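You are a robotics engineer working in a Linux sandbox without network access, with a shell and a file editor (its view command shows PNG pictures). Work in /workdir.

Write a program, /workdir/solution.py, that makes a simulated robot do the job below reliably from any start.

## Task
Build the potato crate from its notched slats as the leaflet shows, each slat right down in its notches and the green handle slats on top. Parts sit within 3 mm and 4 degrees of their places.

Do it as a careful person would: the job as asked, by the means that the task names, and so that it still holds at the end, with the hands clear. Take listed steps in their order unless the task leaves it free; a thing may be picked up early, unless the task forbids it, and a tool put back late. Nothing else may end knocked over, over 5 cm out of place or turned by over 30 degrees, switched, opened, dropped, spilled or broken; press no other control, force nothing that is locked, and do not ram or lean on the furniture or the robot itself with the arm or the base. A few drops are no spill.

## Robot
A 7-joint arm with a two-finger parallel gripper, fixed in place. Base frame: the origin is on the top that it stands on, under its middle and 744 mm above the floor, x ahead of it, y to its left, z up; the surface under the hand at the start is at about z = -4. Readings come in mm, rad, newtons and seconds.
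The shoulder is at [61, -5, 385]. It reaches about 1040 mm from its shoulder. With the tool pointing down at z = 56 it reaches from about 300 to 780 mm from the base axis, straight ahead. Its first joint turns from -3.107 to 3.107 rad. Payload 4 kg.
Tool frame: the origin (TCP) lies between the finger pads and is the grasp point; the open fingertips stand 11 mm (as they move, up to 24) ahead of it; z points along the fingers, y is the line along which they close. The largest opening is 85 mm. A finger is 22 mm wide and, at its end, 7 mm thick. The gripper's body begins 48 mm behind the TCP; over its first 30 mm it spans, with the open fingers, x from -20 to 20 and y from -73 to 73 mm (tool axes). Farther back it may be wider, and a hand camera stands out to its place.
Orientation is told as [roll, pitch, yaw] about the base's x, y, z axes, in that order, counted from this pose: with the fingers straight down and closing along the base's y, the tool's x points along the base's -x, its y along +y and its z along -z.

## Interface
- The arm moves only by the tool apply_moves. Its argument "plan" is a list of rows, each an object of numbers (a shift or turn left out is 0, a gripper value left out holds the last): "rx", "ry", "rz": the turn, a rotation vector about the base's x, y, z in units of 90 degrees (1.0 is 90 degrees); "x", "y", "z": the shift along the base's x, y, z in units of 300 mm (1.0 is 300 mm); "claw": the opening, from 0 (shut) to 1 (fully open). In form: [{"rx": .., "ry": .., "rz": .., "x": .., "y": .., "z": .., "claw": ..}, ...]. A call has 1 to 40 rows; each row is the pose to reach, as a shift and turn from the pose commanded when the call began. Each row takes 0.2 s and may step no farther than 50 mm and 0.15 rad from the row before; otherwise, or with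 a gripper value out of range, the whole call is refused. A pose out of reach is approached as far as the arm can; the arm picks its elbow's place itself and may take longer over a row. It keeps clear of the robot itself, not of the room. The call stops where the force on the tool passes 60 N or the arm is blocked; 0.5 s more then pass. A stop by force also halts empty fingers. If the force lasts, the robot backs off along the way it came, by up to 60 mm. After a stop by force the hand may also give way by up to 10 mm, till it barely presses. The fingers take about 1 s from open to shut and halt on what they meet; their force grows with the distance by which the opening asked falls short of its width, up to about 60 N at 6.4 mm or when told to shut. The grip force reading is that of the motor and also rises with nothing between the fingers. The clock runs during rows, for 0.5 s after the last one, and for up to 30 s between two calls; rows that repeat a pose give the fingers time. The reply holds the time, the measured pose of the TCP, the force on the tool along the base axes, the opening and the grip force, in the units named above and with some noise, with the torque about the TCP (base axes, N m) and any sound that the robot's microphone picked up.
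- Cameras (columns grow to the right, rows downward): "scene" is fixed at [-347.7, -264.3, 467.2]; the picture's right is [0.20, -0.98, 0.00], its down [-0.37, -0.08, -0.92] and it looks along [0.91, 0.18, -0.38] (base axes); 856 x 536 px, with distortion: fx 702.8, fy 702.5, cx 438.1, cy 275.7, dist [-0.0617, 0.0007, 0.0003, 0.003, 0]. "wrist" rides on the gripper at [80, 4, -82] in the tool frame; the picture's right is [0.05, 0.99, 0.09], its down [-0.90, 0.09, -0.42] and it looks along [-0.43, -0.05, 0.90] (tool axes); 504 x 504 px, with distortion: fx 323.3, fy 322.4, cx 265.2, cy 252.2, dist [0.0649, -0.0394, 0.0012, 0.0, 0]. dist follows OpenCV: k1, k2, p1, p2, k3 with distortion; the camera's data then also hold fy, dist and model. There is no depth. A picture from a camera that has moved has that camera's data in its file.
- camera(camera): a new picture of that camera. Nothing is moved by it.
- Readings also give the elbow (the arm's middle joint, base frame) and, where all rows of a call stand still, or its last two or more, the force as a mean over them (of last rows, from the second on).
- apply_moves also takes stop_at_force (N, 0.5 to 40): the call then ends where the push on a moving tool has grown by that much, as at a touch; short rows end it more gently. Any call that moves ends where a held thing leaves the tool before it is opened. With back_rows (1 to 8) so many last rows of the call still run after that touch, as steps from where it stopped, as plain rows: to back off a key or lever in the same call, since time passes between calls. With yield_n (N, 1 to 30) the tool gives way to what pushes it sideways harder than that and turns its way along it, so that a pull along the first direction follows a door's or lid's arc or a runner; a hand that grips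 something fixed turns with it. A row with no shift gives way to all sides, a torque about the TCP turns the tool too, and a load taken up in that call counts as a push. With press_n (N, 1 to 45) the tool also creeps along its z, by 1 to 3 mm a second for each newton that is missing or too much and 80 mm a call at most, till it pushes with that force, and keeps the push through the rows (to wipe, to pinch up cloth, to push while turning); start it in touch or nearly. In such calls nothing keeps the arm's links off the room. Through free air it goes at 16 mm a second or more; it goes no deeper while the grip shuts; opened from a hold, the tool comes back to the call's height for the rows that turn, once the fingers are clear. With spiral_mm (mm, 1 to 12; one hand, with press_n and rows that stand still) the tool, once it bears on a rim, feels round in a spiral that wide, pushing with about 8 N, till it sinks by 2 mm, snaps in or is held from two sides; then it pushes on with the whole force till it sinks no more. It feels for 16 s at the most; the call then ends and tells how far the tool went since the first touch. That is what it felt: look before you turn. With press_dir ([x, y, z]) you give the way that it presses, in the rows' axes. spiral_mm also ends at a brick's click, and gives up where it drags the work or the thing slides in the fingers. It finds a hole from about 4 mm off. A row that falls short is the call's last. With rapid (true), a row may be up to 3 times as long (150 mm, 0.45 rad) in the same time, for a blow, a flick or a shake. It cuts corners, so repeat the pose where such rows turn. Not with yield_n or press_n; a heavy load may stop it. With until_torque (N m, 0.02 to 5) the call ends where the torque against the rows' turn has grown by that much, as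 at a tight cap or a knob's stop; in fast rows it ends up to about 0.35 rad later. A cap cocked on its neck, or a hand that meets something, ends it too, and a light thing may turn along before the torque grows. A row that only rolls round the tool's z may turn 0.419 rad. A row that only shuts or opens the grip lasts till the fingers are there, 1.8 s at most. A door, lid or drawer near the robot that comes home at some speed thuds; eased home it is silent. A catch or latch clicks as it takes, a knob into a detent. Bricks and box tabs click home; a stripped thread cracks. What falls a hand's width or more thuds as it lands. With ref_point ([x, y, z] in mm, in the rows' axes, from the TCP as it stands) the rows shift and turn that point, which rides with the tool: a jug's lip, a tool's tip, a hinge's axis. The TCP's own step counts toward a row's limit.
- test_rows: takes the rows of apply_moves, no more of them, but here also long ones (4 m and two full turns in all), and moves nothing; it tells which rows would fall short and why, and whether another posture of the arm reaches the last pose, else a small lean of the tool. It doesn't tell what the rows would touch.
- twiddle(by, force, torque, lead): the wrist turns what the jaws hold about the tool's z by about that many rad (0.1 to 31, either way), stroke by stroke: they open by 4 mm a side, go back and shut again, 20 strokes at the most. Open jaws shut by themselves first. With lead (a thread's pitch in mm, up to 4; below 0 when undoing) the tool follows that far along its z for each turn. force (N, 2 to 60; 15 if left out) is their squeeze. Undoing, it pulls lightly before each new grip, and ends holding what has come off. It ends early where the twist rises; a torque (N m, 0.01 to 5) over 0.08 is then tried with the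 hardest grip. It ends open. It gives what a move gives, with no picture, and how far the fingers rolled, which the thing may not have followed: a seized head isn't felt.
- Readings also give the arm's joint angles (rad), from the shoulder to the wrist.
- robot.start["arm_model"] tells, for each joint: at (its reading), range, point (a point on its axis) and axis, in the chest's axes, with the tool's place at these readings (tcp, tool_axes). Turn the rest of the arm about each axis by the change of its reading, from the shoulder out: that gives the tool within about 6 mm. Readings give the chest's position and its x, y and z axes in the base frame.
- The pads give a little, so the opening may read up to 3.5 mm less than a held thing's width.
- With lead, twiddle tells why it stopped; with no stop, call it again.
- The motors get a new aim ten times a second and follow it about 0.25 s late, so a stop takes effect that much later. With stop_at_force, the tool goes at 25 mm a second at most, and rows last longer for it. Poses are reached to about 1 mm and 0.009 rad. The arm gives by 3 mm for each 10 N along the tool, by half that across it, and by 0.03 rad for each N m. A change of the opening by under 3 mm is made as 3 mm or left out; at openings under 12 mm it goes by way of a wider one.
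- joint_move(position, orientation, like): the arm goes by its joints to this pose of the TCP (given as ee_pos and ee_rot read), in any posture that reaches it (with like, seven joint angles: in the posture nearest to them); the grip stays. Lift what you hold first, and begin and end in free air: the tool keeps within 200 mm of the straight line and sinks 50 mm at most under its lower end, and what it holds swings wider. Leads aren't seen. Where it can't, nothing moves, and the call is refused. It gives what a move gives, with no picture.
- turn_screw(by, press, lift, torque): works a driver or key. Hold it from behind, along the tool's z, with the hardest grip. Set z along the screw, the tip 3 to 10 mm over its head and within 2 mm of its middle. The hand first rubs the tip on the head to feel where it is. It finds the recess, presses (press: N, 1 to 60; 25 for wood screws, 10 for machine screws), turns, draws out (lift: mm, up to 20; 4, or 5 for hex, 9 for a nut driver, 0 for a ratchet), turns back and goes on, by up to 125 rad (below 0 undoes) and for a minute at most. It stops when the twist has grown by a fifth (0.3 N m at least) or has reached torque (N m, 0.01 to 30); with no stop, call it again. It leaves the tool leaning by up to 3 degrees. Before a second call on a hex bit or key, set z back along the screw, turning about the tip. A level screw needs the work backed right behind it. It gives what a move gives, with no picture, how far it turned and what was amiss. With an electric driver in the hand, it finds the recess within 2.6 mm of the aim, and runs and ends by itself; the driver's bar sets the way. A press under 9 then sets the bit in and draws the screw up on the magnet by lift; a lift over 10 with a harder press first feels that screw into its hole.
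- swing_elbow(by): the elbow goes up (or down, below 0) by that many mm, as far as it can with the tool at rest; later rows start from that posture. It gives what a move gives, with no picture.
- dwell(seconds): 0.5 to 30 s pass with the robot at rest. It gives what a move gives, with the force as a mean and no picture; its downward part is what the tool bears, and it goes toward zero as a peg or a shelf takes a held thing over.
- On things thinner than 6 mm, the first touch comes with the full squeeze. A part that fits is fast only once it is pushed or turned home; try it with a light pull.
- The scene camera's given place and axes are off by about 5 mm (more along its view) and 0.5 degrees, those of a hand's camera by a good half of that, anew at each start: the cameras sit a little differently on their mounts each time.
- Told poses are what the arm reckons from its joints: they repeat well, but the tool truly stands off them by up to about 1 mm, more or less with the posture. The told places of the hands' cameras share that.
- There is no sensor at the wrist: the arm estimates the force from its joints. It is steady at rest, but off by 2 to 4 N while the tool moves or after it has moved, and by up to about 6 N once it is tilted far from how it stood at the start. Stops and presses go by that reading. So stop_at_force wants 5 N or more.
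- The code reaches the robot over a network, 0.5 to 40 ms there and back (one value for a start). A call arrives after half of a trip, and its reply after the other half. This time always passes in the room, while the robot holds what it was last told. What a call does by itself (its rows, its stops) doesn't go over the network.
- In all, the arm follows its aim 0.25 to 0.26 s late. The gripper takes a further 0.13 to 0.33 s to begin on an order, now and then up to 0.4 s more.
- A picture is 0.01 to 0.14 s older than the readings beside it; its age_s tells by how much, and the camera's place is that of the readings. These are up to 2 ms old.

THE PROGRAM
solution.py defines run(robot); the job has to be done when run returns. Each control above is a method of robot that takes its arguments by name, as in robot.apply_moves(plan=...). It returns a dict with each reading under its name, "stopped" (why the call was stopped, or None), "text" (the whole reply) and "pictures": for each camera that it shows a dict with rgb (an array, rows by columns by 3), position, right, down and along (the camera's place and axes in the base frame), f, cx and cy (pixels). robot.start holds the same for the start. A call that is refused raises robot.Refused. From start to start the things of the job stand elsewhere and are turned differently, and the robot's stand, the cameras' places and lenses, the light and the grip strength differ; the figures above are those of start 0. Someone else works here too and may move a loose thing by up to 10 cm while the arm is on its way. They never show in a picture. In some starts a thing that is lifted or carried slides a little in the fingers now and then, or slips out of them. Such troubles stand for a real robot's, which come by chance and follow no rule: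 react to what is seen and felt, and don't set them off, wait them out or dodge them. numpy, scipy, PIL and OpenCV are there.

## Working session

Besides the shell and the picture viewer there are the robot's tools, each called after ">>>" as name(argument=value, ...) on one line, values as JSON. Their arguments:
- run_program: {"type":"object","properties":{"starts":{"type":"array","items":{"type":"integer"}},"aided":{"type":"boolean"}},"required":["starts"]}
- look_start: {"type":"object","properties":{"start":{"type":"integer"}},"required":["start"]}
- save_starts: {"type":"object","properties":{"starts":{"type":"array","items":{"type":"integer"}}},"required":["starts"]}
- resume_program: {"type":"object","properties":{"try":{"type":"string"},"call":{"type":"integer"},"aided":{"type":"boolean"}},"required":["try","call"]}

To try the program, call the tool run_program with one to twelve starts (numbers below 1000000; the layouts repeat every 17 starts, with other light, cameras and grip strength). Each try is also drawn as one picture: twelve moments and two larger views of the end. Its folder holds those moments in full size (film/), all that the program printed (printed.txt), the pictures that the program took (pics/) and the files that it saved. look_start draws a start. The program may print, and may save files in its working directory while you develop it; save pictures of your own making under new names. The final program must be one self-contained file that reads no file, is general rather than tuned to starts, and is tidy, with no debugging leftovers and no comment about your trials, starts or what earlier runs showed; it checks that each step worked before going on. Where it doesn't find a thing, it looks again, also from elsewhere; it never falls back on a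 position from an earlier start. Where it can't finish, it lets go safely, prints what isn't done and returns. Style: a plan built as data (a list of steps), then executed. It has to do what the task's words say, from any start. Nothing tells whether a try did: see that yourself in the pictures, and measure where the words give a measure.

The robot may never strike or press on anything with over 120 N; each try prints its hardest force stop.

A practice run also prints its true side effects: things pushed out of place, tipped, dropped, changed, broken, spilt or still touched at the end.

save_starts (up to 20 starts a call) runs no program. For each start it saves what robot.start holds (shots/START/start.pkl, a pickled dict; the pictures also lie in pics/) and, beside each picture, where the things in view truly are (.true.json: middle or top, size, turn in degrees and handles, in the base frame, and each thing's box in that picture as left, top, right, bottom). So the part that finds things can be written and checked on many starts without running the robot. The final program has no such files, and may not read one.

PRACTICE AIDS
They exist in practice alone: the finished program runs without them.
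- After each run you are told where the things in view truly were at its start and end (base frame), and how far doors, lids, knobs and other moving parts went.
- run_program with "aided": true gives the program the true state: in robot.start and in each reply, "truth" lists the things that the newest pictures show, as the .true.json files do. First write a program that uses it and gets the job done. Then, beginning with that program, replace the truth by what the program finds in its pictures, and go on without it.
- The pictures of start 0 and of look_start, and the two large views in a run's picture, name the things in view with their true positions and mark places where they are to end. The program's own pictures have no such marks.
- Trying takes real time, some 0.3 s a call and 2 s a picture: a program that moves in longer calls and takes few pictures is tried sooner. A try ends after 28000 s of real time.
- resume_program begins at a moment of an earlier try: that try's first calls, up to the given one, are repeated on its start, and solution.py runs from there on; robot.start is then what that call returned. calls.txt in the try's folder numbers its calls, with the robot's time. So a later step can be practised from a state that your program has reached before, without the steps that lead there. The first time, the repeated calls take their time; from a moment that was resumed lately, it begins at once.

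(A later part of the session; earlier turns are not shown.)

View /tmp/m.png

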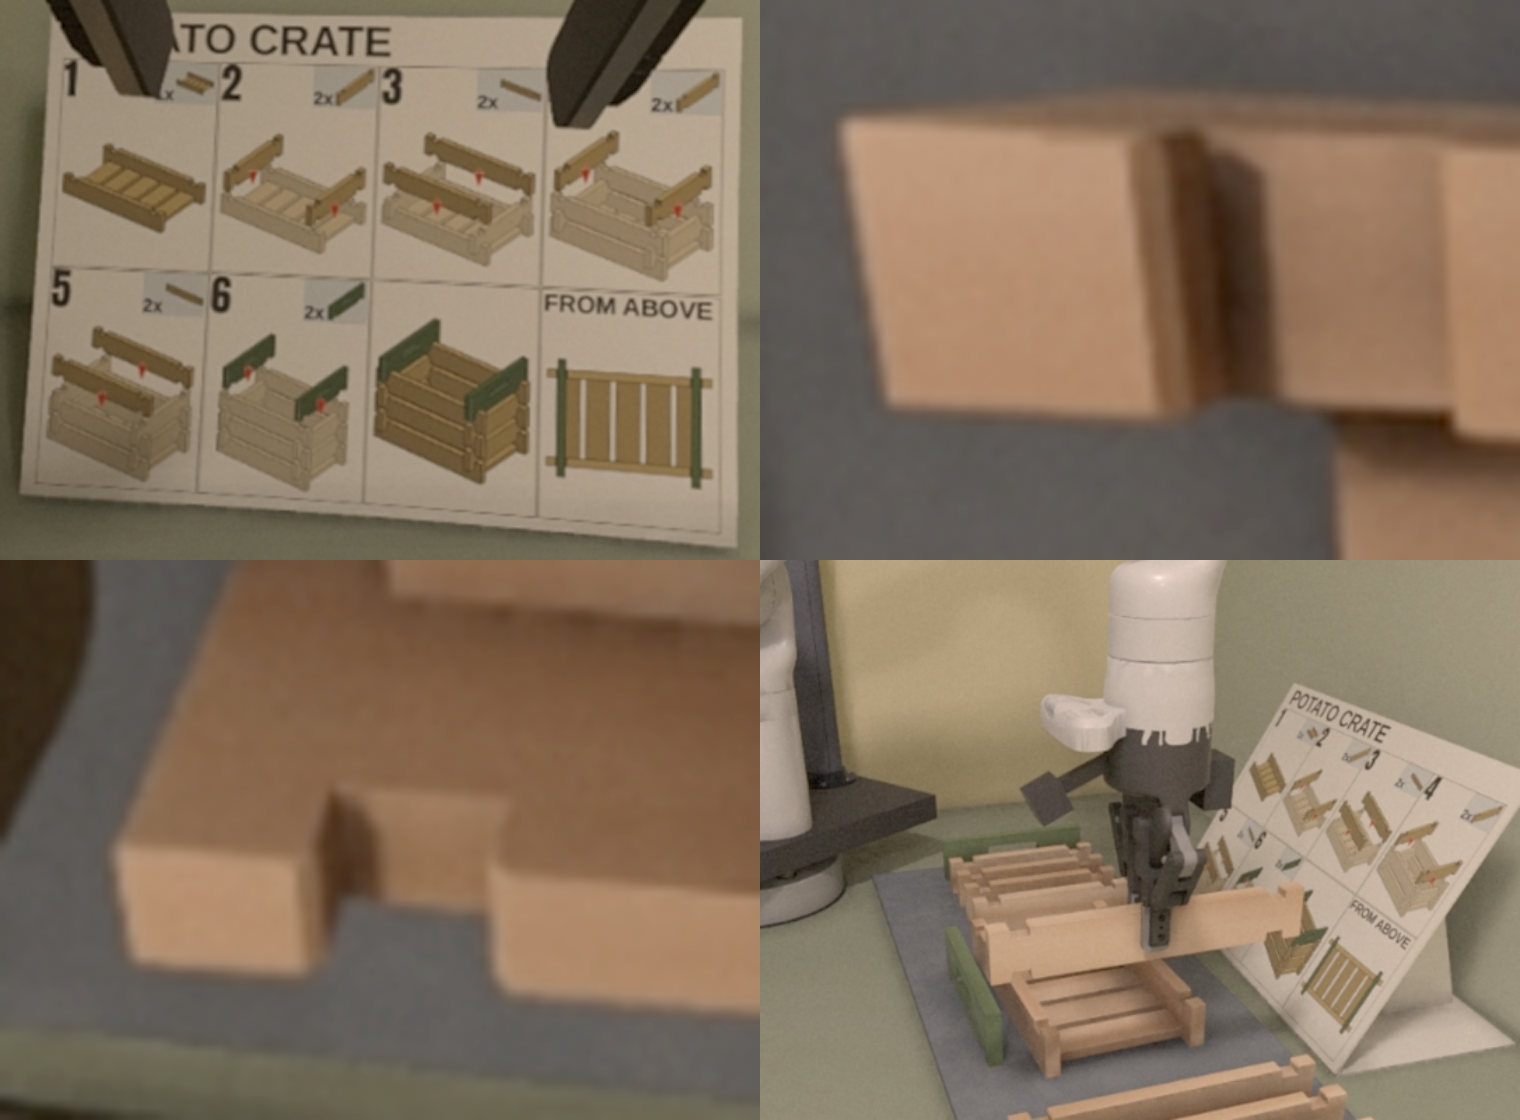

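```bash
cd /workdir; cat > dev/aided1.py <<'E'
import pickle, time
import numpy as np, cv2
from scipy.spatial.transform import Rotation as Rot
R0=np.diag([-1.,1,-1]); UP=np.array([0,0,1.]); S=np.array([60.,0,385])
def rv(v): return Rot.from_rotvec(v).as_matrix()
def vr(R): return Rot.from_matrix(R).as_rotvec()
def rz(a): return rv([0,0,a])
def unit(v): v=np.asarray(v,float); return v/np.linalg.norm(v)
def wrap(a): return (a+np.pi)%(2*np.pi)-np.pi
def split(R):
    z=-R[:,2]; ax=np.cross(UP,z); n=np.linalg.norm(ax)
    lean=ax/n*np.arctan2(n,z[2]) if n>1e-9 else np.zeros(3)
    x=rv(-lean)@R[:,0]
    return lean,np.arctan2(x[1],x[0])
def join(lean,head): return rv(lean)@rz(head+np.pi)@R0
def wrist(p,R): return p-310*R[:,2]-S
def azim(p,R): w=wrist(p,R); return np.arctan2(w[1],w[0])
def twist(p,R): return wrap(split(R)[1]-azim(p,R))
def reach(p,R): return 258<np.linalg.norm(wrist(p,R))<722
class Arm:
    def __init__(s,robot):
        s.r=robot; s.log=[]; s.take(robot.start); s.cp,s.cR=s.p.copy(),s.R.copy()
        w=robot.start['pictures']['wrist']
        s.camR=s.R.T@np.c_[w['right'],w['down'],w['along']]; s.camp=s.R.T@(w['position']-s.p)
    def take(s,d):
        s.d=d; s.p=np.array(d['ee_pos']); s.R=Rot.from_euler('xyz',d['ee_rot']).as_matrix()@R0; s.T=d.get('truth')
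    def go(s,p=None,R=None,claw=None,step=45,hold=0,**kw):
        p=s.cp if p is None else np.asarray(p,float); R=s.cR if R is None else R
        l0,h0=split(s.cR); l1,h1=split(R); p0=s.cp
        q7=s.d['joint angles'][6]
        t0=q7+wrap(twist(p0,s.cR)-q7)
        dh=twist(p,R)-t0+wrap(azim(p,R)-azim(p0,s.cR))
        n=int(max(1,np.ceil(np.linalg.norm(p-p0)/step),np.ceil((abs(dh)+np.linalg.norm(l1-l0))/0.14)))
        poses=[(p0+(p-p0)*f,join(l0+(l1-l0)*f,h0+dh*f)) for f in list(np.arange(1,n+1)/n)+[1]*hold]
        while poses:
            part,poses=poses[:20],poses[20:]
            rows=[]
            for pp,RR in part:
                a=(pp-s.cp)/300; b=vr(RR@s.cR.T)/(np.pi/2)
                row=dict(x=a[0],y=a[1],z=a[2],rx=b[0],ry=b[1],rz=b[2])
                if claw is not None: row['claw']=claw/85
                rows.append({k:float(v) for k,v in row.items()})
            d=s.r.apply_moves(plan=rows,**kw); s.take(d); s.cp,s.cR=part[-1]
            if d['stopped']:
                s.cp,s.cR=s.p.copy(),s.R.copy(); break
        print('  go',p.round(1),'err',(s.p-p).round(1),vr(s.R@R.T).round(3),'F',d['ft_force'],'gap',d['finger_gap'],d['gripper_force'],'q',np.round(d['joint angles'],1),'t',d['time_s'],d['stopped'] or '',{k:v for k,v in d.items() if 'sound' in k or 'hear' in k} or '')
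        return d
    def view(s,pos,target,head):
        a=unit(np.asarray(target,float)-pos); r=unit(np.cross(a,[np.cos(head),np.sin(head),0])); dn=np.cross(a,r)
        R=np.c_[r,dn,a]@rv([-.25,0,0])@s.camR.T
        R=Rot.from_matrix(R).as_matrix()
        return np.asarray(pos)-R@s.camp,R
    def snap(s,tag='',cam='wrist'):
        d=s.r.camera(camera=cam); s.log.append((tag,{k:v for k,v in s.d.items() if k!='pictures'},d['pictures'][cam])); return d
    def save(s): pickle.dump((dict(s.r.start),s.log),open('log.pkl','wb'))
def run(robot):
    A=Arm(robot)
    try: build(A)
    finally: A.save()
def build(A):
    g=lambda n:[t for t in A.T if t['name']==n]
    prev=[None]
    def diff(tag):
        now={(t['name'],tuple(t['centre']),t['yaw'],t['tilt']) for t in A.T}
        if prev[0] is not None and now-prev[0]: print('   CH',tag,len(now),sorted(now-prev[0]))
        prev[0]=now|(prev[0] or set())
    diff('')
    A.go([A.p[0],A.p[1],340]); A.go([480,0,340],join(np.zeros(3),0))
    d=A.r.swing_elbow(by=200); A.take(d); print(d['joint angles'],d['text'][:200])
    used=[]
    for layer,kind in enumerate(['short','long','short','long','handle'],1):
        for side in (1,-1):
            diff('idle')
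            b=g('slatted bottom')[0]; sc=b['size'][0]/262; z0=b['foot_top_z'][0]
            c=[t for t in g(kind+' slat') if t['tilt']<5 and t['foot_top_z'][0]<z0+3]
            if not c: print('NONE LEFT',kind); return
            t=min(c,key=lambda t:np.linalg.norm(np.subtract(t['centre'],b['centre'])))
            print('PICK',t)
            H=t['size'][2]; foot=np.array(t['centre'])-UP*H/2
            best=None
            for lean in sorted(np.radians(np.arange(-36,37,2)),key=abs):
                for head in np.radians([t['yaw'],t['yaw']+180]):
                    u=np.array([np.cos(head),np.sin(head),0]); R=join(u*lean,head); v=np.cross(u,UP)*np.sign(lean)*7
                    p=foot+v+rv(u*lean)@(UP*(H-11)-v)
                    if reach(p,R) and reach(p-R[:,2]*60,R) and abs(twist(p,R))<=np.pi/2+.01 and best is None: best=(p,R,lean)
            p,R,lean=best; print('lean',np.degrees(lean))
            def high(p,R,z):
                q=np.array([p[0],p[1],z])
                while not reach(q,R): 
                    w=wrist(q,R); q=q-unit(w*[1,1,0])*5*np.sign(np.linalg.norm(w)-400)
                return q
            zt=z0+(layer*22+44)*sc+75
            A.go(high(p,R,zt),R,claw=32+30*abs(np.sin(lean))); diff('way')
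            A.go(p-R[:,2]*55); diff('pre')
            A.go(p,step=10,stop_at_force=10); diff('down')
            A.go(claw=0); diff('close')
            A.go(p-R[:,2]*55,step=20); diff('lift')
            A.go(high(p,R,zt)); diff('lift2')
            b=g('slatted bottom')[0]; a=np.radians(b['yaw'])+(np.pi/2 if layer%2 else 0)
            n=np.array([-np.sin(a),np.cos(a),0])
            q=np.array(b['centre'])*[1,1,0]+n*side*(107 if layer%2 else 72)*sc+UP*(z0+layer*22*sc+H-11)
            R=min((join(np.zeros(3),h) for h in (a,a+np.pi)),key=lambda R:abs(twist(q,R)))
            A.go([q[0],q[1],zt],R); diff('carry')
            A.go(q+UP*35); diff('hover')
            A.go(q-UP*3,step=4,stop_at_force=10,hold=2); diff('seat'); print('want',(q-UP*(H/2-11)).round(1))
            A.go(claw=32); diff('open')
            A.go([q[0],q[1],zt]); diff('up')
    print('DONE')
E
cp dev/aided1.py solution.py
```

```text
(no output)
```

>>> run_program(starts=[2,8], aided=true)

```text
start 2: the program ran to its end; ended at 193 s after 114 calls; force stops 2, the hardest at 75 N; side effects: none; picture: runs/005_start2/film.png
truly, at the start (base frame, mm): slatted bottom middle [513.0, 24.0, 31.0], turned -32.0 degrees; short slat middle [271.0, 217.0, 31.0], turned 56.0 degrees; short slat middle [308.0, 193.0, 31.0], turned 56.0 degrees; long slat middle [778.0, -158.0, 31.0], turned 56.0 degrees; long slat middle [741.0, -133.0, 31.0], turned 56.0 degrees; short slat middle [345.0, 168.0, 31.0], turned 56.0 degrees; short slat middle [382.0, 143.0, 31.0], turned 56.0 degrees; long slat middle [704.0, -108.0, 31.0], turned 56.0 degrees; long slat middle [667.0, -84.0, 31.0], turned 56.0 degrees; handle slat middle [234.0, 242.0, 37.0], turned 56.0 degrees; handle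 slat middle [455.0, -69.0, 37.0], turned -34.0 degrees; crate parts board middle [515.0, 19.0, 4.0], turned -34.0 degrees; leaflet middle [665.0, 262.0, 131.0], turned -37.0 degrees
truly, at the end (base frame, mm): slatted bottom middle [514.0, 25.0, 31.0], turned -32.0 degrees; short slat middle [603.0, -29.0, 113.0], turned 58.0 degrees; short slat middle [427.0, 81.0, 113.0], turned 58.0 degrees; long slat middle [778.0, -158.0, 31.0], turned 56.0 degrees; long slat middle [477.0, -33.0, 140.0], turned -32.0 degrees; short slat middle [603.0, -30.0, 58.0], turned 58.0 degrees; short slat middle [427.0, 80.0, 58.0], turned 58.0 degrees; long slat middle [478.0, -34.0, 86.0], turned -32.0 degrees; long slat middle [552.0, 84.0, 86.0], turned -32.0 degrees; handle slat middle [234.0, 242.0, 37.0], turned 56.0 degrees; handle slat middle [455.0, -69.0, 37.0], turned -34.0 degrees; crate parts board middle [515.0, 19.0, 4.0], turned -34.0 degrees; leaflet middle [665.0, 262.0, 131.0], turned -37.0 degrees
gap 31.8 0.0 q [-0.   0.4  0.2  1.9 -0.1  0.8 -0.3] t 177.6  
  go [455. -69. 108.] err [ 1.7 -1.1 34.9] [ 0.014 -0.02   0.002] F [-1.8, -2.7, 3.9] gap 31.8 0.1 q [-0.1  0.6  0.1  2.  -0.2  0.5 -0.3] t 178.9 stopped in row 3: the force on the tool passed its limit at 75 N (the readings are from after the stop); the commanded pose is now the measured one 
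   CH pre 13 [('long slat', (478.0, -34.0, 85.0), -32.0, 0), ('long slat', (479.0, -34.0, 140.0), -32.0, 1)]
  go [455. -69.  53.] err [ 2.  -1.6 89.8] [ 0.    -0.     0.004] F [-2.0, -2.5, 3.8] gap 31.8 0.0 q [-0.1  0.6  0.1  2.  -0.2  0.5 -0.2] t 179.9 stopped in row 1: the force on the tool changed by as much as was asked; the commanded pose now lies on the row's line, as far along as the tool got 
   CH down 13 [('long slat', (479.0, -34.0, 140.0), -32.0, 0), ('short slat', (427.0, 80.0, 58.0), 58.0, 0), ('short slat', (603.0, -30.0, 58.0), 58.0, 0)]
  go [457.  -70.6 142.8] err [-0.6  0.9  0. ] [-0.005  0.008 -0.   ] F [-0.9, -2.2, 1.1] gap 0.0 55.3 q [-0.1  0.6  0.1  2.  -0.2  0.5 -0.3] t 181.5  
   CH close 13 [('long slat', (478.0, -34.0, 86.0), -32.0, 0)]
  go [455. -69. 108.] err [ 1.4 -4.5 13.6] [ 0.025 -0.022 -0.003] F [-7.9, -10.7, 28.7] gap 0.0 54.4 q [-0.2  0.7  0.   2.  -0.2  0.4 -0.2] t 182.4  
   CH lift 13 [('long slat', (479.0, -34.0, 139.0), -32.0, 1), ('short slat', (427.0, 81.0, 112.0), 58.0, 0)]
  go [455.  -69.  234.3] err [-1.1  0.9 -0.1] [-0.006  0.006 -0.001] F [0.2, -1.0, -0.6] gap 0.0 54.9 q [-0.1  0.4  0.2  1.9 -0.1  0.8 -0.3] t 183.6  
   CH lift2 13 [('long slat', (552.0, 85.0, 86.0), -32.0, 0)]
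  go [602.  -30.  234.3] err [-0.7  0.2 -0.5] [-0.004 -0.006 -0.004] F [-1.9, -0.3, 0.1] gap 0.0 54.4 q [-0.2  0.7 -0.3  1.4  0.2  1.   0.9] t 186.5  
  go [602.  -30.  194.6] err [-0.6  0.7 -0.2] [-0.002 -0.007 -0.007] F [-0.9, -0.7, 0.2] gap 0.0 54.3 q [-0.2  0.8 -0.2  1.4  0.2  0.9  0.9] t 187.4  
  go [602.  -30.  156.6] err [-0.5  1.   1.4] [-0.002 -0.007 -0.006] F [-0.7, -1.6, 2.9] gap 0.0 54.1 q [-0.2  0.8 -0.2  1.5  0.2  0.9  0.9] t 190.4  
want [602.  -30.  143.6]
  go [602.  -30.  156.6] err [-0.5  1.   0.1] [-0.004 -0.006 -0.006] F [-1.0, -1.0, 0.3] gap 31.8 0.1 q [-0.2  0.8 -0.2  1.5  0.2  0.9  0.9] t 191.7  
   CH open 13 [('long slat', (477.0, -33.0, 140.0), -32.0, 0), ('short slat', (603.0, -29.0, 113.0), 58.0, 0)]
  go [602.  -30.  234.3] err [-0.7  0.5  0.6] [-0.003 -0.009 -0.006] F [0.6, -2.4, 0.2] gap 31.8 0.0 q [-0.2  0.7 -0.3  1.4  0.2  1.   0.9] t 192.7  
DONE

start 8: the program ran to its end; ended at 183 s after 114 calls; force stops 0; side effects: none; picture: runs/005_start8/film.png
truly, at the start (base frame, mm): slatted bottom middle [574.0, -39.0, 33.0], turned -37.0 degrees; short slat middle [332.0, 142.0, 33.0], turned 53.0 degrees; short slat middle [367.0, 116.0, 33.0], turned 53.0 degrees; long slat middle [864.0, -291.0, 33.0], turned 53.0 degrees; long slat middle [767.0, -220.0, 33.0], turned 53.0 degrees; short slat middle [401.0, 91.0, 33.0], turned 53.0 degrees; short slat middle [408.0, 41.0, 33.0], turned 49.0 degrees; long slat middle [732.0, -194.0, 33.0], turned 53.0 degrees; long slat middle [698.0, -168.0, 33.0], turned 53.0 degrees; handle slat middle [298.0, 168.0, 40.0], turned 53.0 degrees; handle slat middle [493.0, -146.0, 40.0], turned -37.0 degrees; leaflet middle [708.0, 181.0, 131.0], turned -35.0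 degrees; crate parts board middle [556.0, -62.0, 4.0], turned -37.0 degrees
truly, at the end (base frame, mm): slatted bottom middle [575.0, -40.0, 33.0], turned -37.0 degrees; short slat middle [667.0, -108.0, 123.0], turned 53.0 degrees; short slat middle [486.0, 30.0, 123.0], turned 53.0 degrees; long slat middle [862.0, -290.0, 33.0], turned 53.0 degrees; long slat middle [623.0, 22.0, 152.0], turned -37.0 degrees; short slat middle [666.0, -109.0, 63.0], turned 53.0 degrees; short slat middle [485.0, 29.0, 63.0], turned 53.0 degrees; long slat middle [529.0, -100.0, 93.0], turned -37.0 degrees; long slat middle [622.0, 21.0, 93.0], turned -37.0 degrees; handle slat middle [665.0, -110.0, 188.0], turned 53.0 degrees; handle slat middle [485.0, 6.0, 168.0], turned 49.0 degrees; crate parts board middle [556.0, -62.0, 4.0], turned -37.0 degrees; leaflet middle [708.0, 181.0, 131.0], turned -35.0 degrees
6  
   CH lift 13 [('handle slat', (298.0, 168.0, 95.0), 53.0, 0)]
  go [298. 168. 249.] err [-0.6  0.5  0.1] [-0.001  0.005 -0.   ] F [-1.6, -0.1, -1.2] gap 14.4 22.9 q [ 0.2  0.2 -0.5  2.2  0.2  0.7  0.1] t 175.8  
   CH lift2 13 [('handle slat', (297.0, 168.0, 230.0), 53.0, 0)]
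  go [ 665.  -107.6  249. ] err [ 0.  -0.1 -0.6] [0.001 0.008 0.001] F [-1.5, 0.8, 0.7] gap 14.4 22.9 q [-0.3  0.9 -0.3  1.   0.2  1.3  1. ] t 178.6  
   CH carry 13 [('handle slat', (494.0, 17.0, 170.0), 48.0, 91), ('handle slat', (665.0, -108.0, 229.0), 53.0, 0), ('long slat', (529.0, -100.0, 93.0), -37.0, 0), ('long slat', (622.0, 21.0, 93.0), -37.0, 0), ('long slat', (623.0, 21.0, 152.0), -37.0, 0), ('short slat', (485.0, 29.0, 63.0), 52.0, 0), ('short slat', (485.0, 30.0, 123.0), 52.0, 0), ('short slat', (665.0, -109.0, 63.0), 52.0, 0), ('short slat', (666.0, -109.0, 123.0), 52.0, 0), ('slatted bottom', (575.0, -40.0, 33.0), -37.0, 0)]
  go [ 665.  -107.6  211.1] err [ 0.2 -0.5  2.4] [ 0.003 -0.002 -0.   ] F [-1.4, -2.4, 3.6] gap 14.4 22.9 q [-0.3  0.9 -0.3  1.1  0.2  1.2  1. ] t 179.3  
   CH hover 13 [('handle slat', (492.0, 14.0, 170.0), 48.0, 91), ('handle slat', (665.0, -108.0, 194.0), 53.0, 2), ('short slat', (485.0, 29.0, 63.0), 53.0, 0), ('short slat', (486.0, 30.0, 123.0), 52.0, 0), ('short slat', (665.0, -109.0, 63.0), 53.0, 0), ('short slat', (667.0, -108.0, 123.0), 52.0, 0)]
  go [ 665.  -107.6  173.1] err [ 0.3 -1.2 37.7] [ 0.003 -0.005  0.005] F [-1.1, -1.5, 1.8] gap 14.4 23.3 q [-0.3  0.9 -0.3  1.1  0.2  1.2  1. ] t 180.7 stopped in row 4: the force on the tool changed by as much as was asked; the commanded pose now lies on the row's line, as far along as the tool got 
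   CH seat 13 [('handle slat', (488.0, 10.0, 169.0), 49.0, 91), ('handle slat', (666.0, -108.0, 192.0), 54.0, 4), ('long slat', (623.0, 22.0, 152.0), -37.0, 1), ('short slat', (486.0, 30.0, 123.0), 53.0, 0), ('short slat', (666.0, -109.0, 63.0), 53.0, 0), ('short slat', (667.0, -108.0, 123.0), 53.0, 0)]
want [ 665.  -107.6  157.1]
  go [ 665.3 -108.8  210.8] err [-0.7  2.   0.1] [-0.004  0.009  0.001] F [-0.1, -0.5, 1.2] gap 31.4 0.0 q [-0.3  0.9 -0.3  1.1  0.2  1.2  1. ] t 181.8  
   CH open 13 [('handle slat', (485.0, 6.0, 168.0), 49.0, 91), ('handle slat', (665.0, -110.0, 188.0), 53.0, 10), ('long slat', (623.0, 22.0, 152.0), -37.0, 0)]
  go [ 665.  -107.6  249. ] err [-0.4  2.5 -0.3] [-0.003  0.008  0.001] F [0.0, -0.6, 0.6] gap 31.4 0.1 q [-0.3  0.9 -0.3  1.   0.2  1.3  1. ] t 182.6  
DONE
```

```bash
cd /workdir; grep -B3 '^want' runs/005_start2/printed.txt | grep -v CH | cut -c1-170 | head -24; grep -A16 "PICK.*864" runs/005_start8/printed.txt | cut -c1-220; grep -A16 "PICK.*778" runs/005_start2/printed.txt | cut -c1-220
```

```text
  go [425.   79.   60.3] err [ 0.5  0.  10.5] [0. 0. 0.] F [-1.2, -1.5, 0.3] gap 13.7 67.2 q [ 0.2  0.8 -0.1  2.1  0.2  0.3  0.6] t 23.2 stopped in row 10: the force on t
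want [425.   79.   52.8]
--
  go [602.  -31.   60.3] err [-0.1 -0.   8.3] [-0.001 -0.002 -0.002] F [-0.6, -2.1, 1.2] gap 13.7 68.4 q [-0.1  1.  -0.1  1.5  0.2  0.7  0.9] t 42.0 stopped in row 11: th
want [602.  -31.   52.8]
--
  go [551.   83.2  81.7] err [ 0.6  0.  13.8] [0.    0.    0.002] F [-3.2, -1.1, 1.5] gap 13.7 67.7 q [ 0.3  0.9  0.2  1.7 -0.2  0.6 -0.5] t 58.7 stopped in row 9: the fo
want [551.   83.2  74.2]
--
  go [477.  -35.2  81.7] err [-0.1 -0.1 14.1] [ 0.001  0.002 -0.005] F [-0.7, -0.8, 1.2] gap 13.7 67.7 q [ 0.   0.8  0.1  2.  -0.2  0.4 -0.3] t 78.4 stopped in row 9: the
want [477.  -35.2  74.2]
--
  go [426.  79. 103.] err [-0.2  0.1 19.6] [ 0.004 -0.     0.003] F [-0.6, -1.4, 0.1] gap 13.7 67.9 q [ 0.1  0.7 -0.2  2.1  0.3  0.4  0.6] t 98.1 stopped in row 7: the fo
want [426.   79.   95.5]
--
  go [602. -31. 103.] err [-0.6 -0.3 24.1] [-0.002 -0.003 -0.004] F [0.0, -1.6, 1.3] gap 13.7 67.8 q [-0.2  0.9 -0.2  1.5  0.2  0.8  0.9] t 117.1 stopped in row 7: the fo
want [602.  -31.   95.5]
--
  go [551.   83.2 162.3] err [ 0.  -0.1 -0.6] [-0.002  0.001  0.002] F [-0.7, -1.8, 0.0] gap 0.0 49.9 q [ 0.3  0.7  0.1  1.6 -0.1  0.8 -0.6] t 132.2  
  go [551.   83.2 124.3] err [0.  0.1 6.7] [-0.002  0.001  0.002] F [-0.1, -1.1, 0.6] gap 0.0 50.6 q [ 0.3  0.8  0.1  1.7 -0.1  0.7 -0.6] t 135.0 stopped in row 11: the f
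want [551.   83.2 116.8]
--
  go [477.  -35.2 124.3] err [-0.1 -0.1 25.3] [ 0.003 -0.002 -0.001] F [-1.4, -1.2, 1.3] gap 13.7 67.5 q [ 0.   0.6  0.1  1.9 -0.1  0.6 -0.3] t 155.9 stopped in row 6: th
want [477.  -35.2 116.8]
PICK {'name': 'long slat', 'centre': [864.0, -291.0, 33.0], 'size': [279.0, 15.0, 47.0], 'yaw': 53.0, 'tilt': 0, 'foot_top_z': [10.0, 57.0]}
lean -26.0
  go [ 850.8 -281.1  225.6] err [-0.8 -0.4 -0.3] [-0.003 -0.001 -0.005] F [-1.7, 0.3, 0.7] gap 45.1 0.1 q [-0.3  1.2 -0.2  0.4  0.4  1.1  1.1] t 133.0  
  go [ 831.6 -266.6   94.4] err [ 0.4 -0.6  1.8] [-0.004 -0.006 -0.005] F [-0.4, 0.2, 0.8] gap 45.1 0.0 q [-0.3  1.3 -0.1  0.7  0.4  0.7  1. ] t 134.1  
  go [ 850.8 -281.1   44.9] err [ 0.8 -0.8 18.8] [-0.014 -0.022 -0.005] F [-0.8, 0.4, 1.2] gap 45.5 0.7 q [-0.3  1.4 -0.1  0.6  0.4  0.8  1. ] t 136.9 stopped in row 6: the force on the tool changed by as much as was ask
   CH down 12 [('long slat', (869.0, -295.0, 34.0), 53.0, 15)]
  go [ 851.6 -281.9   63.7] err [ 3.4 -2.8 10.7] [-0.008 -0.011  0.002] F [-1.9, 0.3, 9.0] gap 10.7 22.6 q [-0.3  1.4 -0.1  0.6  0.4  0.8  1. ] t 138.5  
   CH close 12 [('long slat', (865.0, -292.0, 34.0), 53.0, 3)]
  go [ 831.6 -266.6   94.4] err [-1.6 -0.4 -3.1] [0.001 0.005 0.   ] F [-1.3, 0.7, 1.5] gap 0.0 18.2 q [-0.3  1.3 -0.1  0.8  0.4  0.7  1. ] t 139.5 stopped in row 2: the held thing left the tool; the commanded pose is no
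   CH lift 12 [('long slat', (862.0, -290.0, 33.0), 53.0, 0)]
  go [ 850.8 -281.1  225.6] err [-0.   0.7  0.2] [ 0.    -0.003 -0.   ] F [-1.1, 0.3, -0.2] gap 0.0 19.4 q [-0.3  1.2 -0.1  0.5  0.4  1.   1.1] t 141.0  
  go [ 526.9 -100.2  225.6] err [-0.5  0.4  0.2] [0.002 0.002 0.002] F [0.2, 0.4, 1.2] gap 0.0 18.6 q [-0.1  0.6  0.1  1.7 -0.1  0.9 -0.4] t 144.8  
  go [ 526.9 -100.2  174.7] err [-0.4 -0.2 -0.6] [0.002 0.002 0.002] F [-0.2, 0.5, 0.3] gap 0.0 18.4 q [-0.2  0.7  0.1  1.7 -0.1  0.8 -0.3] t 145.7  
  go [ 526.9 -100.2  136.7] err [ 0.2 -0.5  3.1] [0.003 0.    0.002] F [-1.9, 0.4, 8.9] gap 0.0 12.9 q [-0.2  0.7  0.1  1.7 -0.1  0.7 -0.3] t 148.6  
   CH seat 13 [('short slat', (482.0, 29.0, 122.0), 53.0, 0), ('short slat', (665.0, -107.0, 122.0), 53.0, 0)]
want [ 526.9 -100.2  127.2]
  go [ 526.9 -100.2  136.7] err [-0.1 -0.4  3.1] [0.002 0.002 0.002] F [0.2, 0.0, 1.9] gap 31.8 0.0 q [-0.2  0.7  0.1  1.7 -0.1  0.7 -0.3] t 150.4  
```

View /workdir/runs/005_start8/film.png

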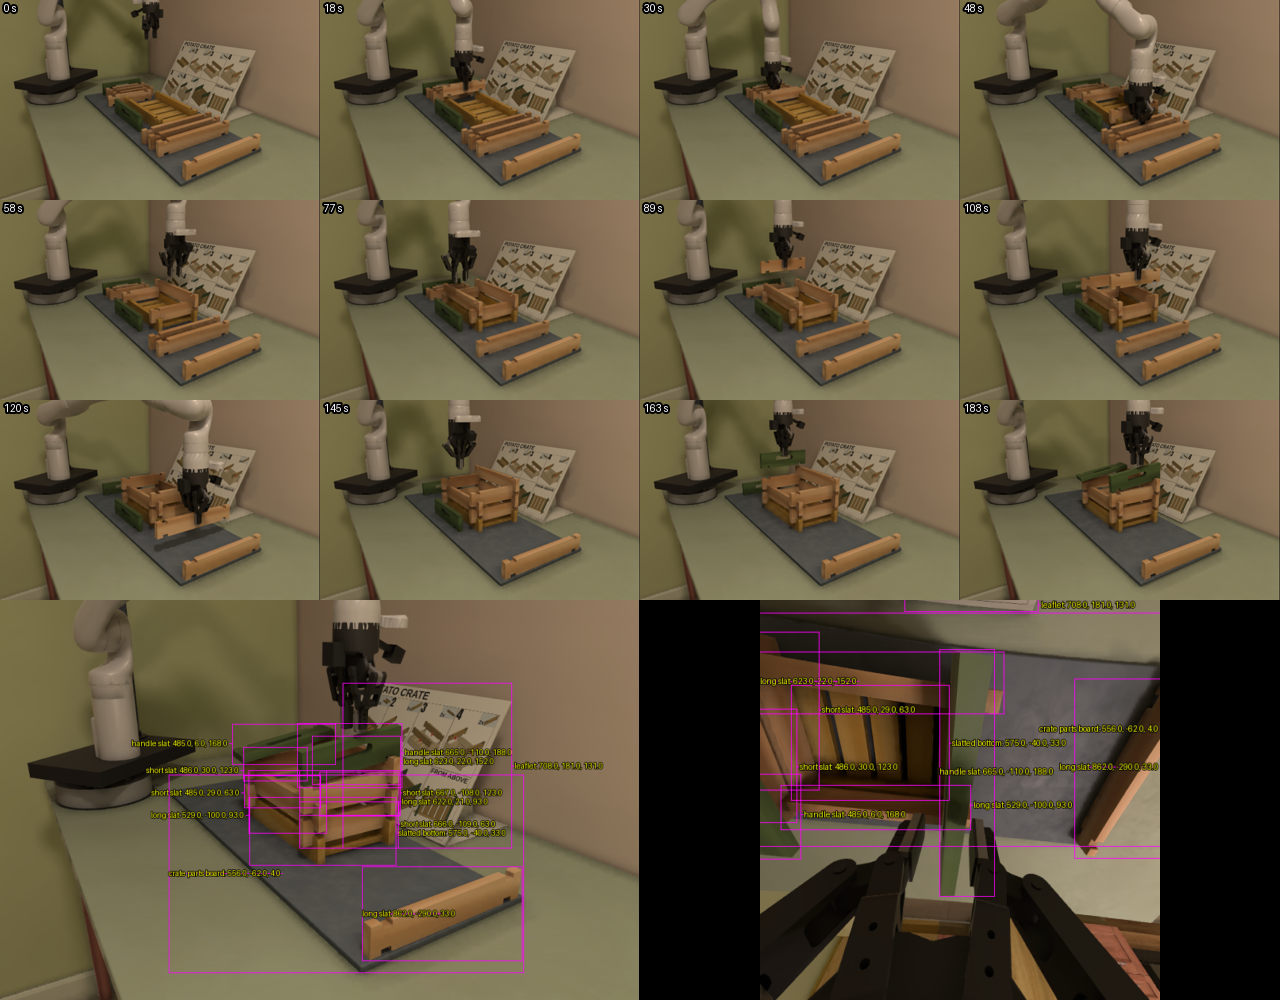

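```bash
cd /workdir; grep -n PICK runs/005_start2/printed.txt | cut -c1-100; grep -A14 -m1 "PICK.*741" runs/005_start2/printed.txt | cut -c1-250
```

```text
11:PICK {'name': 'short slat', 'centre': [382.0, 143.0, 31.0], 'size': [186.0, 14.0, 43.0], 'yaw': 5
30:PICK {'name': 'short slat', 'centre': [345.0, 168.0, 31.0], 'size': [186.0, 14.0, 43.0], 'yaw': 5
49:PICK {'name': 'long slat', 'centre': [667.0, -84.0, 31.0], 'size': [254.0, 14.0, 43.0], 'yaw': 56
68:PICK {'name': 'long slat', 'centre': [704.0, -108.0, 31.0], 'size': [254.0, 14.0, 43.0], 'yaw': 5
88:PICK {'name': 'short slat', 'centre': [308.0, 193.0, 31.0], 'size': [186.0, 14.0, 43.0], 'yaw': 5
108:PICK {'name': 'short slat', 'centre': [271.0, 217.0, 31.0], 'size': [186.0, 14.0, 43.0], 'yaw': 
127:PICK {'name': 'long slat', 'centre': [741.0, -133.0, 31.0], 'size': [254.0, 14.0, 43.0], 'yaw': 
143:PICK {'name': 'long slat', 'centre': [742.0, -132.0, 31.0], 'size': [254.0, 14.0, 43.0], 'yaw': 
163:PICK {'name': 'handle slat', 'centre': [455.0, -69.0, 37.0], 'size': [186.0, 14.0, 54.0], 'yaw':
182:PICK {'name': 'handle slat', 'centre': [455.0, -69.0, 37.0], 'size': [186.0, 14.0, 54.0], 'yaw':
PICK {'name': 'long slat', 'centre': [741.0, -133.0, 31.0], 'size': [254.0, 14.0, 43.0], 'yaw': 56.0, 'tilt': 0, 'foot_top_z': [10.0, 53.0]}
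lean 0.0
  go [ 741. -133.  213.] err [-0.5 -0.6  0.3] [-0.001  0.003  0.002] F [-0.2, -0.3, -1.1] gap 32.6 0.2 q [-0.2  1.2 -0.2  0.5  0.2  1.5  1.1] t 120.7  
  go [ 741.  -133.    96.5] err [-0.7 -0.2 -0.2] [-0.002  0.001  0.002] F [-1.3, -2.8, 0.1] gap 32.6 0.0 q [-0.3  1.3 -0.2  0.7  0.2  1.2  1.1] t 122.0  
  go [ 741.  -133.    41.5] err [-0.2 -0.4 -0.7] [-0.002  0.001  0.002] F [-0.6, -1.1, 0.4] gap 32.6 0.1 q [-0.3  1.3 -0.2  0.7  0.2  1.1  1.1] t 124.7  
  go [ 741.  -133.    41.5] err [-0.1 -0.3 -0.4] [-0.002  0.001  0.002] F [-0.6, -1.2, 0.5] gap 13.7 67.5 q [-0.3  1.3 -0.2  0.7  0.2  1.1  1.1] t 126.3  
  go [ 741.  -133.    96.5] err [-0.3 -0.3 -0.1] [-0.002  0.001  0.002] F [-1.9, -1.1, -0.1] gap 11.8 0.9 q [-0.3  1.3 -0.2  0.7  0.2  1.2  1.1] t 127.4  
   CH lift 13 [('long slat', (742.0, -132.0, 31.0), 56.0, 0)]
  go [ 741. -133.  213.] err [-1.100e+00 -1.000e-01 -1.078e+02] [-0.001  0.003  0.002] F [-2.0, -1.9, -0.7] gap 0.0 50.3 q [-0.3  1.3 -0.2  0.7  0.2  1.2  1.1] t 128.1 stopped in row 1: the held thing left the tool; the commanded pose is now the meas
  go [551.   83.2 213. ] err [-0.4  0.2 -0.3] [-0.001 -0.005 -0.   ] F [1.4, -1.0, 0.0] gap 0.0 50.5 q [ 0.3  0.6  0.2  1.6 -0.1  0.9 -0.6] t 131.2  
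  go [551.   83.2 162.3] err [ 0.  -0.1 -0.6] [-0.002  0.001  0.002] F [-0.7, -1.8, 0.0] gap 0.0 49.9 q [ 0.3  0.7  0.1  1.6 -0.1  0.8 -0.6] t 132.2  
  go [551.   83.2 124.3] err [0.  0.1 6.7] [-0.002  0.001  0.002] F [-0.1, -1.1, 0.6] gap 0.0 50.6 q [ 0.3  0.8  0.1  1.7 -0.1  0.7 -0.6] t 135.0 stopped in row 11: the force on the tool changed by as much as was asked; the commanded pose now lies on
   CH seat 13 [('long slat', (551.0, 83.0, 85.0), -32.0, 0)]
want [551.   83.2 116.8]
  go [551.   83.3 131. ] err [-0.1  0.  -0.1] [0. 0. 0.] F [0.4, -1.3, -0.2] gap 31.8 0.1 q [ 0.3  0.8  0.1  1.7 -0.1  0.7 -0.6] t 136.3  
```

```bash
cd /workdir; cat > dev/plate.py <<'E'
import pickle,numpy as np,cv2
def proj(p,X):
    R=np.array([p['right'],p['down'],p['along']]); Y=(np.asarray(X,float)-p['position'])@R.T
    K=np.array([[p['f'],0,p['cx']],[0,p['fy'],p['cy']],[0,0,1]])
    return cv2.projectPoints(Y.reshape(-1,1,3),np.zeros(3),np.zeros(3),K,np.array(p['dist']))[0].reshape(-1,2)
out=[]
for s in [3,9,10,15,5,8,11,13]:
    p=pickle.load(open(f'shots/{s}/start.pkl','rb'))['pictures']['scene']
    im=cv2.resize((255*(p['rgb'][...,::-1]/255)**.6).astype(np.uint8),None,fx=1.3,fy=1.3)
    for z,col in((70,(0,255,255)),(100,(0,0,255))):
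        q=proj(p,[[-150,-120,z],[150,-120,z],[150,120,z],[-150,120,z]])*1.3
        cv2.polylines(im,[q.round().astype(np.int32)],True,col,1)
    c=(proj(p,[[50,0,80]])[0]*1.3).astype(int)
    im=cv2.copyMakeBorder(im,300,300,300,300,0)[c[1]+75:c[1]+525,c[0]+75:c[0]+525]; out.append(im)
cv2.imwrite('/tmp/m.png',np.vstack([np.hstack(out[:4]),np.hstack(out[4:])]))
E
python3 dev/plate.py
```

```text
(no output)
```

View /tmp/m.png

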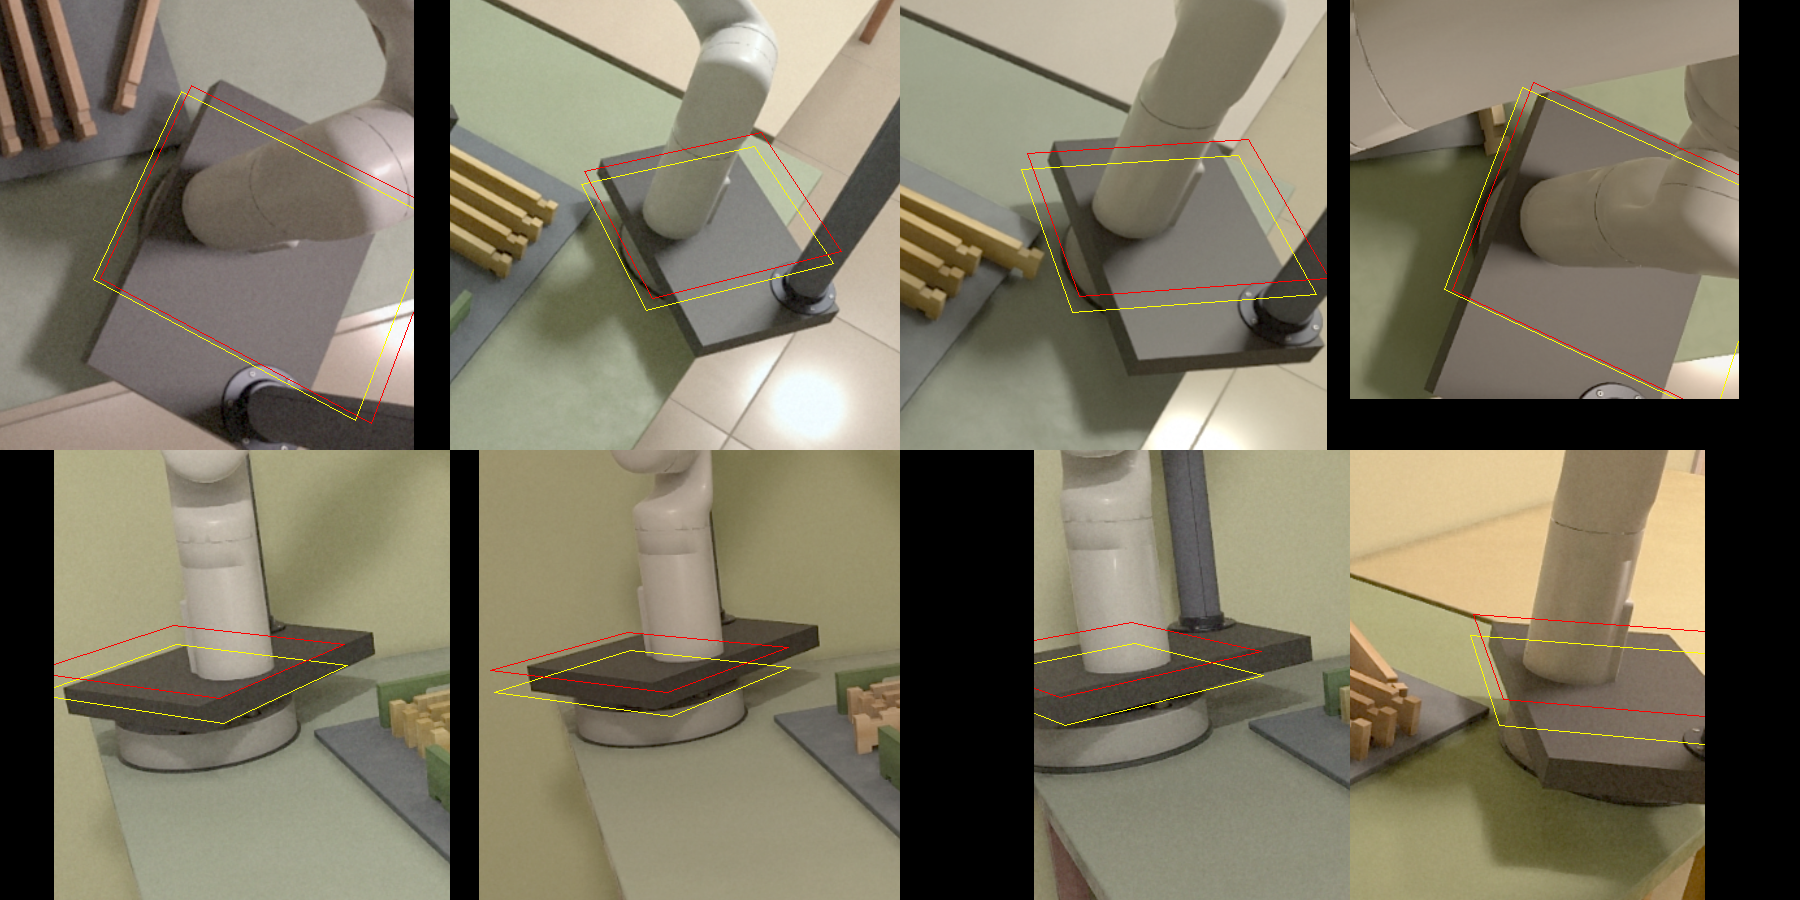

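```bash
cd /workdir; python3 - <<'E'
s=open('dev/aided1.py').read()
s=s[:s.index('def build(A)')]
s=s.replace("s.log.append((tag,{k:v for k,v in s.d.items() if k!='pictures'},d['pictures'][cam]))","s.T=d['truth']; s.log.append((tag,{**{k:v for k,v in s.d.items() if k!='pictures'},'truth':s.T},d['pictures'][cam]))")
s=s.replace("s.T=d.get('truth')","s.T=d.get('truth'); s.note()").replace("s.T=d['truth'];","s.T=d['truth']; s.note();")
s=s.replace("    def take(s,d):","""    def note(s):
        K=s.__dict__.setdefault('K',[])
        free=list(range(len(K)))
        new=[]
        for t in s.T:
            m=[i for i in free if K[i]['name']==t['name'] and np.linalg.norm(np.subtract(K[i]['centre'],t['centre']))<4 and abs(K[i]['tilt']-t['tilt'])<3]
            if m: K[m[0]]=t; free.remove(m[0])
            else: new.append(t)
        for t in new:
            m=[i for i in free if K[i]['name']==t['name']]
            if m:
                i=min(m,key=lambda i:np.linalg.norm(np.subtract(K[i]['centre'],t['centre']))-(1000 if K[i].get('held') else 0)); free.remove(i)
                print('   CH',t['name'],K[i]['centre'],'->',t['centre'],t['yaw'],t['tilt'],'held' if K[i].get('held') else 'LOOSE','intool',(s.R.T@(t['centre']-s.p)).round(0)); t['held']=K[i].get('held'); K[i]=t
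            else: K.append(t)
        for i,t in enumerate(K): t['held']=i==s.__dict__.get('held')
    def take(s,d):""")
s+='''
def high(p,R,z):
    q=np.array([p[0],p[1],z])
    for _ in range(100):
        if reach(q,R): break
        w=wrist(q,R); q=q-unit(w*[1,1,0])*5*np.sign(np.linalg.norm(w)-400)
    return q
def build(A):
    g=lambda n:[t for t in A.K if t['name']==n]
    def look(pos,target,head,tag):
        p,R=A.view(np.array(pos,float),target,head)
        for _ in range(30):
            q=high(p,R,p[2])
            if np.allclose(p,q): break
            pos=pos+unit(q-p)*10; p,R=A.view(pos,target,head)
        A.go(p,R,claw=85); A.snap(tag)
    A.go([A.p[0],A.p[1],380]); A.go([480,0,400],join(np.zeros(3),0))
    d=A.r.swing_elbow(by=200); A.take(d)
    for pos,h in (([480,-130,520],-1.3),([640,-70,480],-.4),([620,150,480],.5),([440,170,520],1.4)): look(pos,[540,20,30],h,'high')
    b=g('slatted bottom')[0]; sc=b['size'][0]/262; z0=b['foot_top_z'][0]
    def frame():
        b=g('slatted bottom')[0]; c=np.array(b['centre'])*[1,1,0]+UP*z0; a=np.radians(b['yaw'])
        if np.cos(a-np.arctan2(c[1],c[0]))<0: a=wrap(a+np.pi)
        return c,a,np.array([np.cos(a),np.sin(a),0]),np.array([-np.sin(a),np.cos(a),0])
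    c,a,u,v=frame()
    for k,o in enumerate((-390,-290,-190,-60,60,190,290,390)):
        t=c+u*o; look(t+v*45*(-1)**k+UP*350,t+UP*40,a+.3*(-1)**k,'row')
    az=np.arctan2(c[1],c[0])
    for o,h in ((u*110,az+1.4),(-u*110,az-1.4)): look(c+o+UP*270,c+UP*40,h,'crate')
    for layer,kind in enumerate(['short','long','short','long','handle'],1):
        for side in (1,-1):
          for attempt in range(4):
            A.held=None
            c,a,u,v=frame()
            cand=[t for t in g(kind+' slat') if t['tilt']<5 and t['foot_top_z'][0]<z0+3]
            if not cand: print('NONE LEFT',kind); return
            t=min(cand,key=lambda t:np.linalg.norm(t['centre']-c)); idx=A.K.index(t)
            print('PICK',t)
            H=t['size'][2]; foot=np.array(t['centre'])-UP*H/2
            best=None
            for lean in sorted(np.radians(np.arange(-36,37,2)),key=abs):
                for head in np.radians([t['yaw'],t['yaw']+180]):
                    w=np.array([np.cos(head),np.sin(head),0]); R=join(w*lean,head)
                    p=foot+UP*(H/2+3)-R[:,2]*(H/2-14+12*abs(np.sin(lean)))+w*(10 if kind!='short' else 0)
                    if kind=='handle' and abs((foot-c)@u)<150 and abs((p-R[:,2]*63-c)@v)-66*np.cos(lean)<79*sc+5: continue
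                    if reach(p,R) and reach(p-R[:,2]*60,R) and abs(twist(p,R))<=np.pi/2+.01 and best is None: best=(p,R,lean)
            p,R,lean=best; print('lean',np.degrees(lean))
            zt=z0+(layer*28+56)*sc+75
            A.go(high(p-R[:,2]*100,R,zt),R,claw=85); A.snap('above')
            A.go(p-R[:,2]*55,claw=31+28*abs(np.sin(lean))); A.snap('pre')
            if np.linalg.norm(np.subtract(A.K[idx]['centre'],t['centre']))>3:
                print('MOVED',A.K[idx]); A.go(high(p,R,zt)); continue
            A.go(p,step=10,stop_at_force=10)
            A.held=idx
            A.go(claw=0)
            A.go(p-R[:,2]*55,step=20)
            A.go(high(p-R[:,2]*100,R,zt))
            if A.d['finger_gap']<9: print('SLIP lift',A.K[idx]); A.go(high(p-R[:,2]*100,R,zt),claw=85); A.snap('slip'); continue
            c,a,u,v=frame(); a+=(np.pi/2 if layer%2 else 0)
            n=np.array([-np.sin(a),np.cos(a),0])
            goal=c+n*side*(107 if layer%2 else 72)*sc+UP*(layer*28*sc+H/2)
            R=min((join(np.zeros(3),h) for h in (a,a+np.pi)),key=lambda R:abs(twist(goal,R)))
            A.go([goal[0],goal[1],zt],R); A.snap('carry')
            if A.d['finger_gap']<9: print('SLIP carry',A.K[idx]); continue
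            rel=A.R.T@(A.K[idx]['centre']-A.p)*[1,0,1]; print('rel',rel.round(1),A.K[idx]['tilt'])
            q=goal-R@rel
            A.go(q+UP*30); A.snap('hover')
            A.go(q-UP*3,step=4,stop_at_force=10,hold=2); print('want',goal.round(1))
            A.go(claw=34)
            A.go([q[0],q[1],zt]); print('GOT',A.K[idx]['centre'],A.K[idx]['yaw'],A.K[idx]['tilt'],(A.K[idx]['centre']-goal).round(1)); A.held=None
            top=c+UP*(layer*28+44)
            look(top+UP*230+(u*side*.8+v*.6*(-1)**layer)*70,top,split(R)[1],'after')
            break
    print('DONE')
'''
open('dev/aided2.py','w').write(s); open('solution.py','w').write(s)
E
```

```text
(no output)
```

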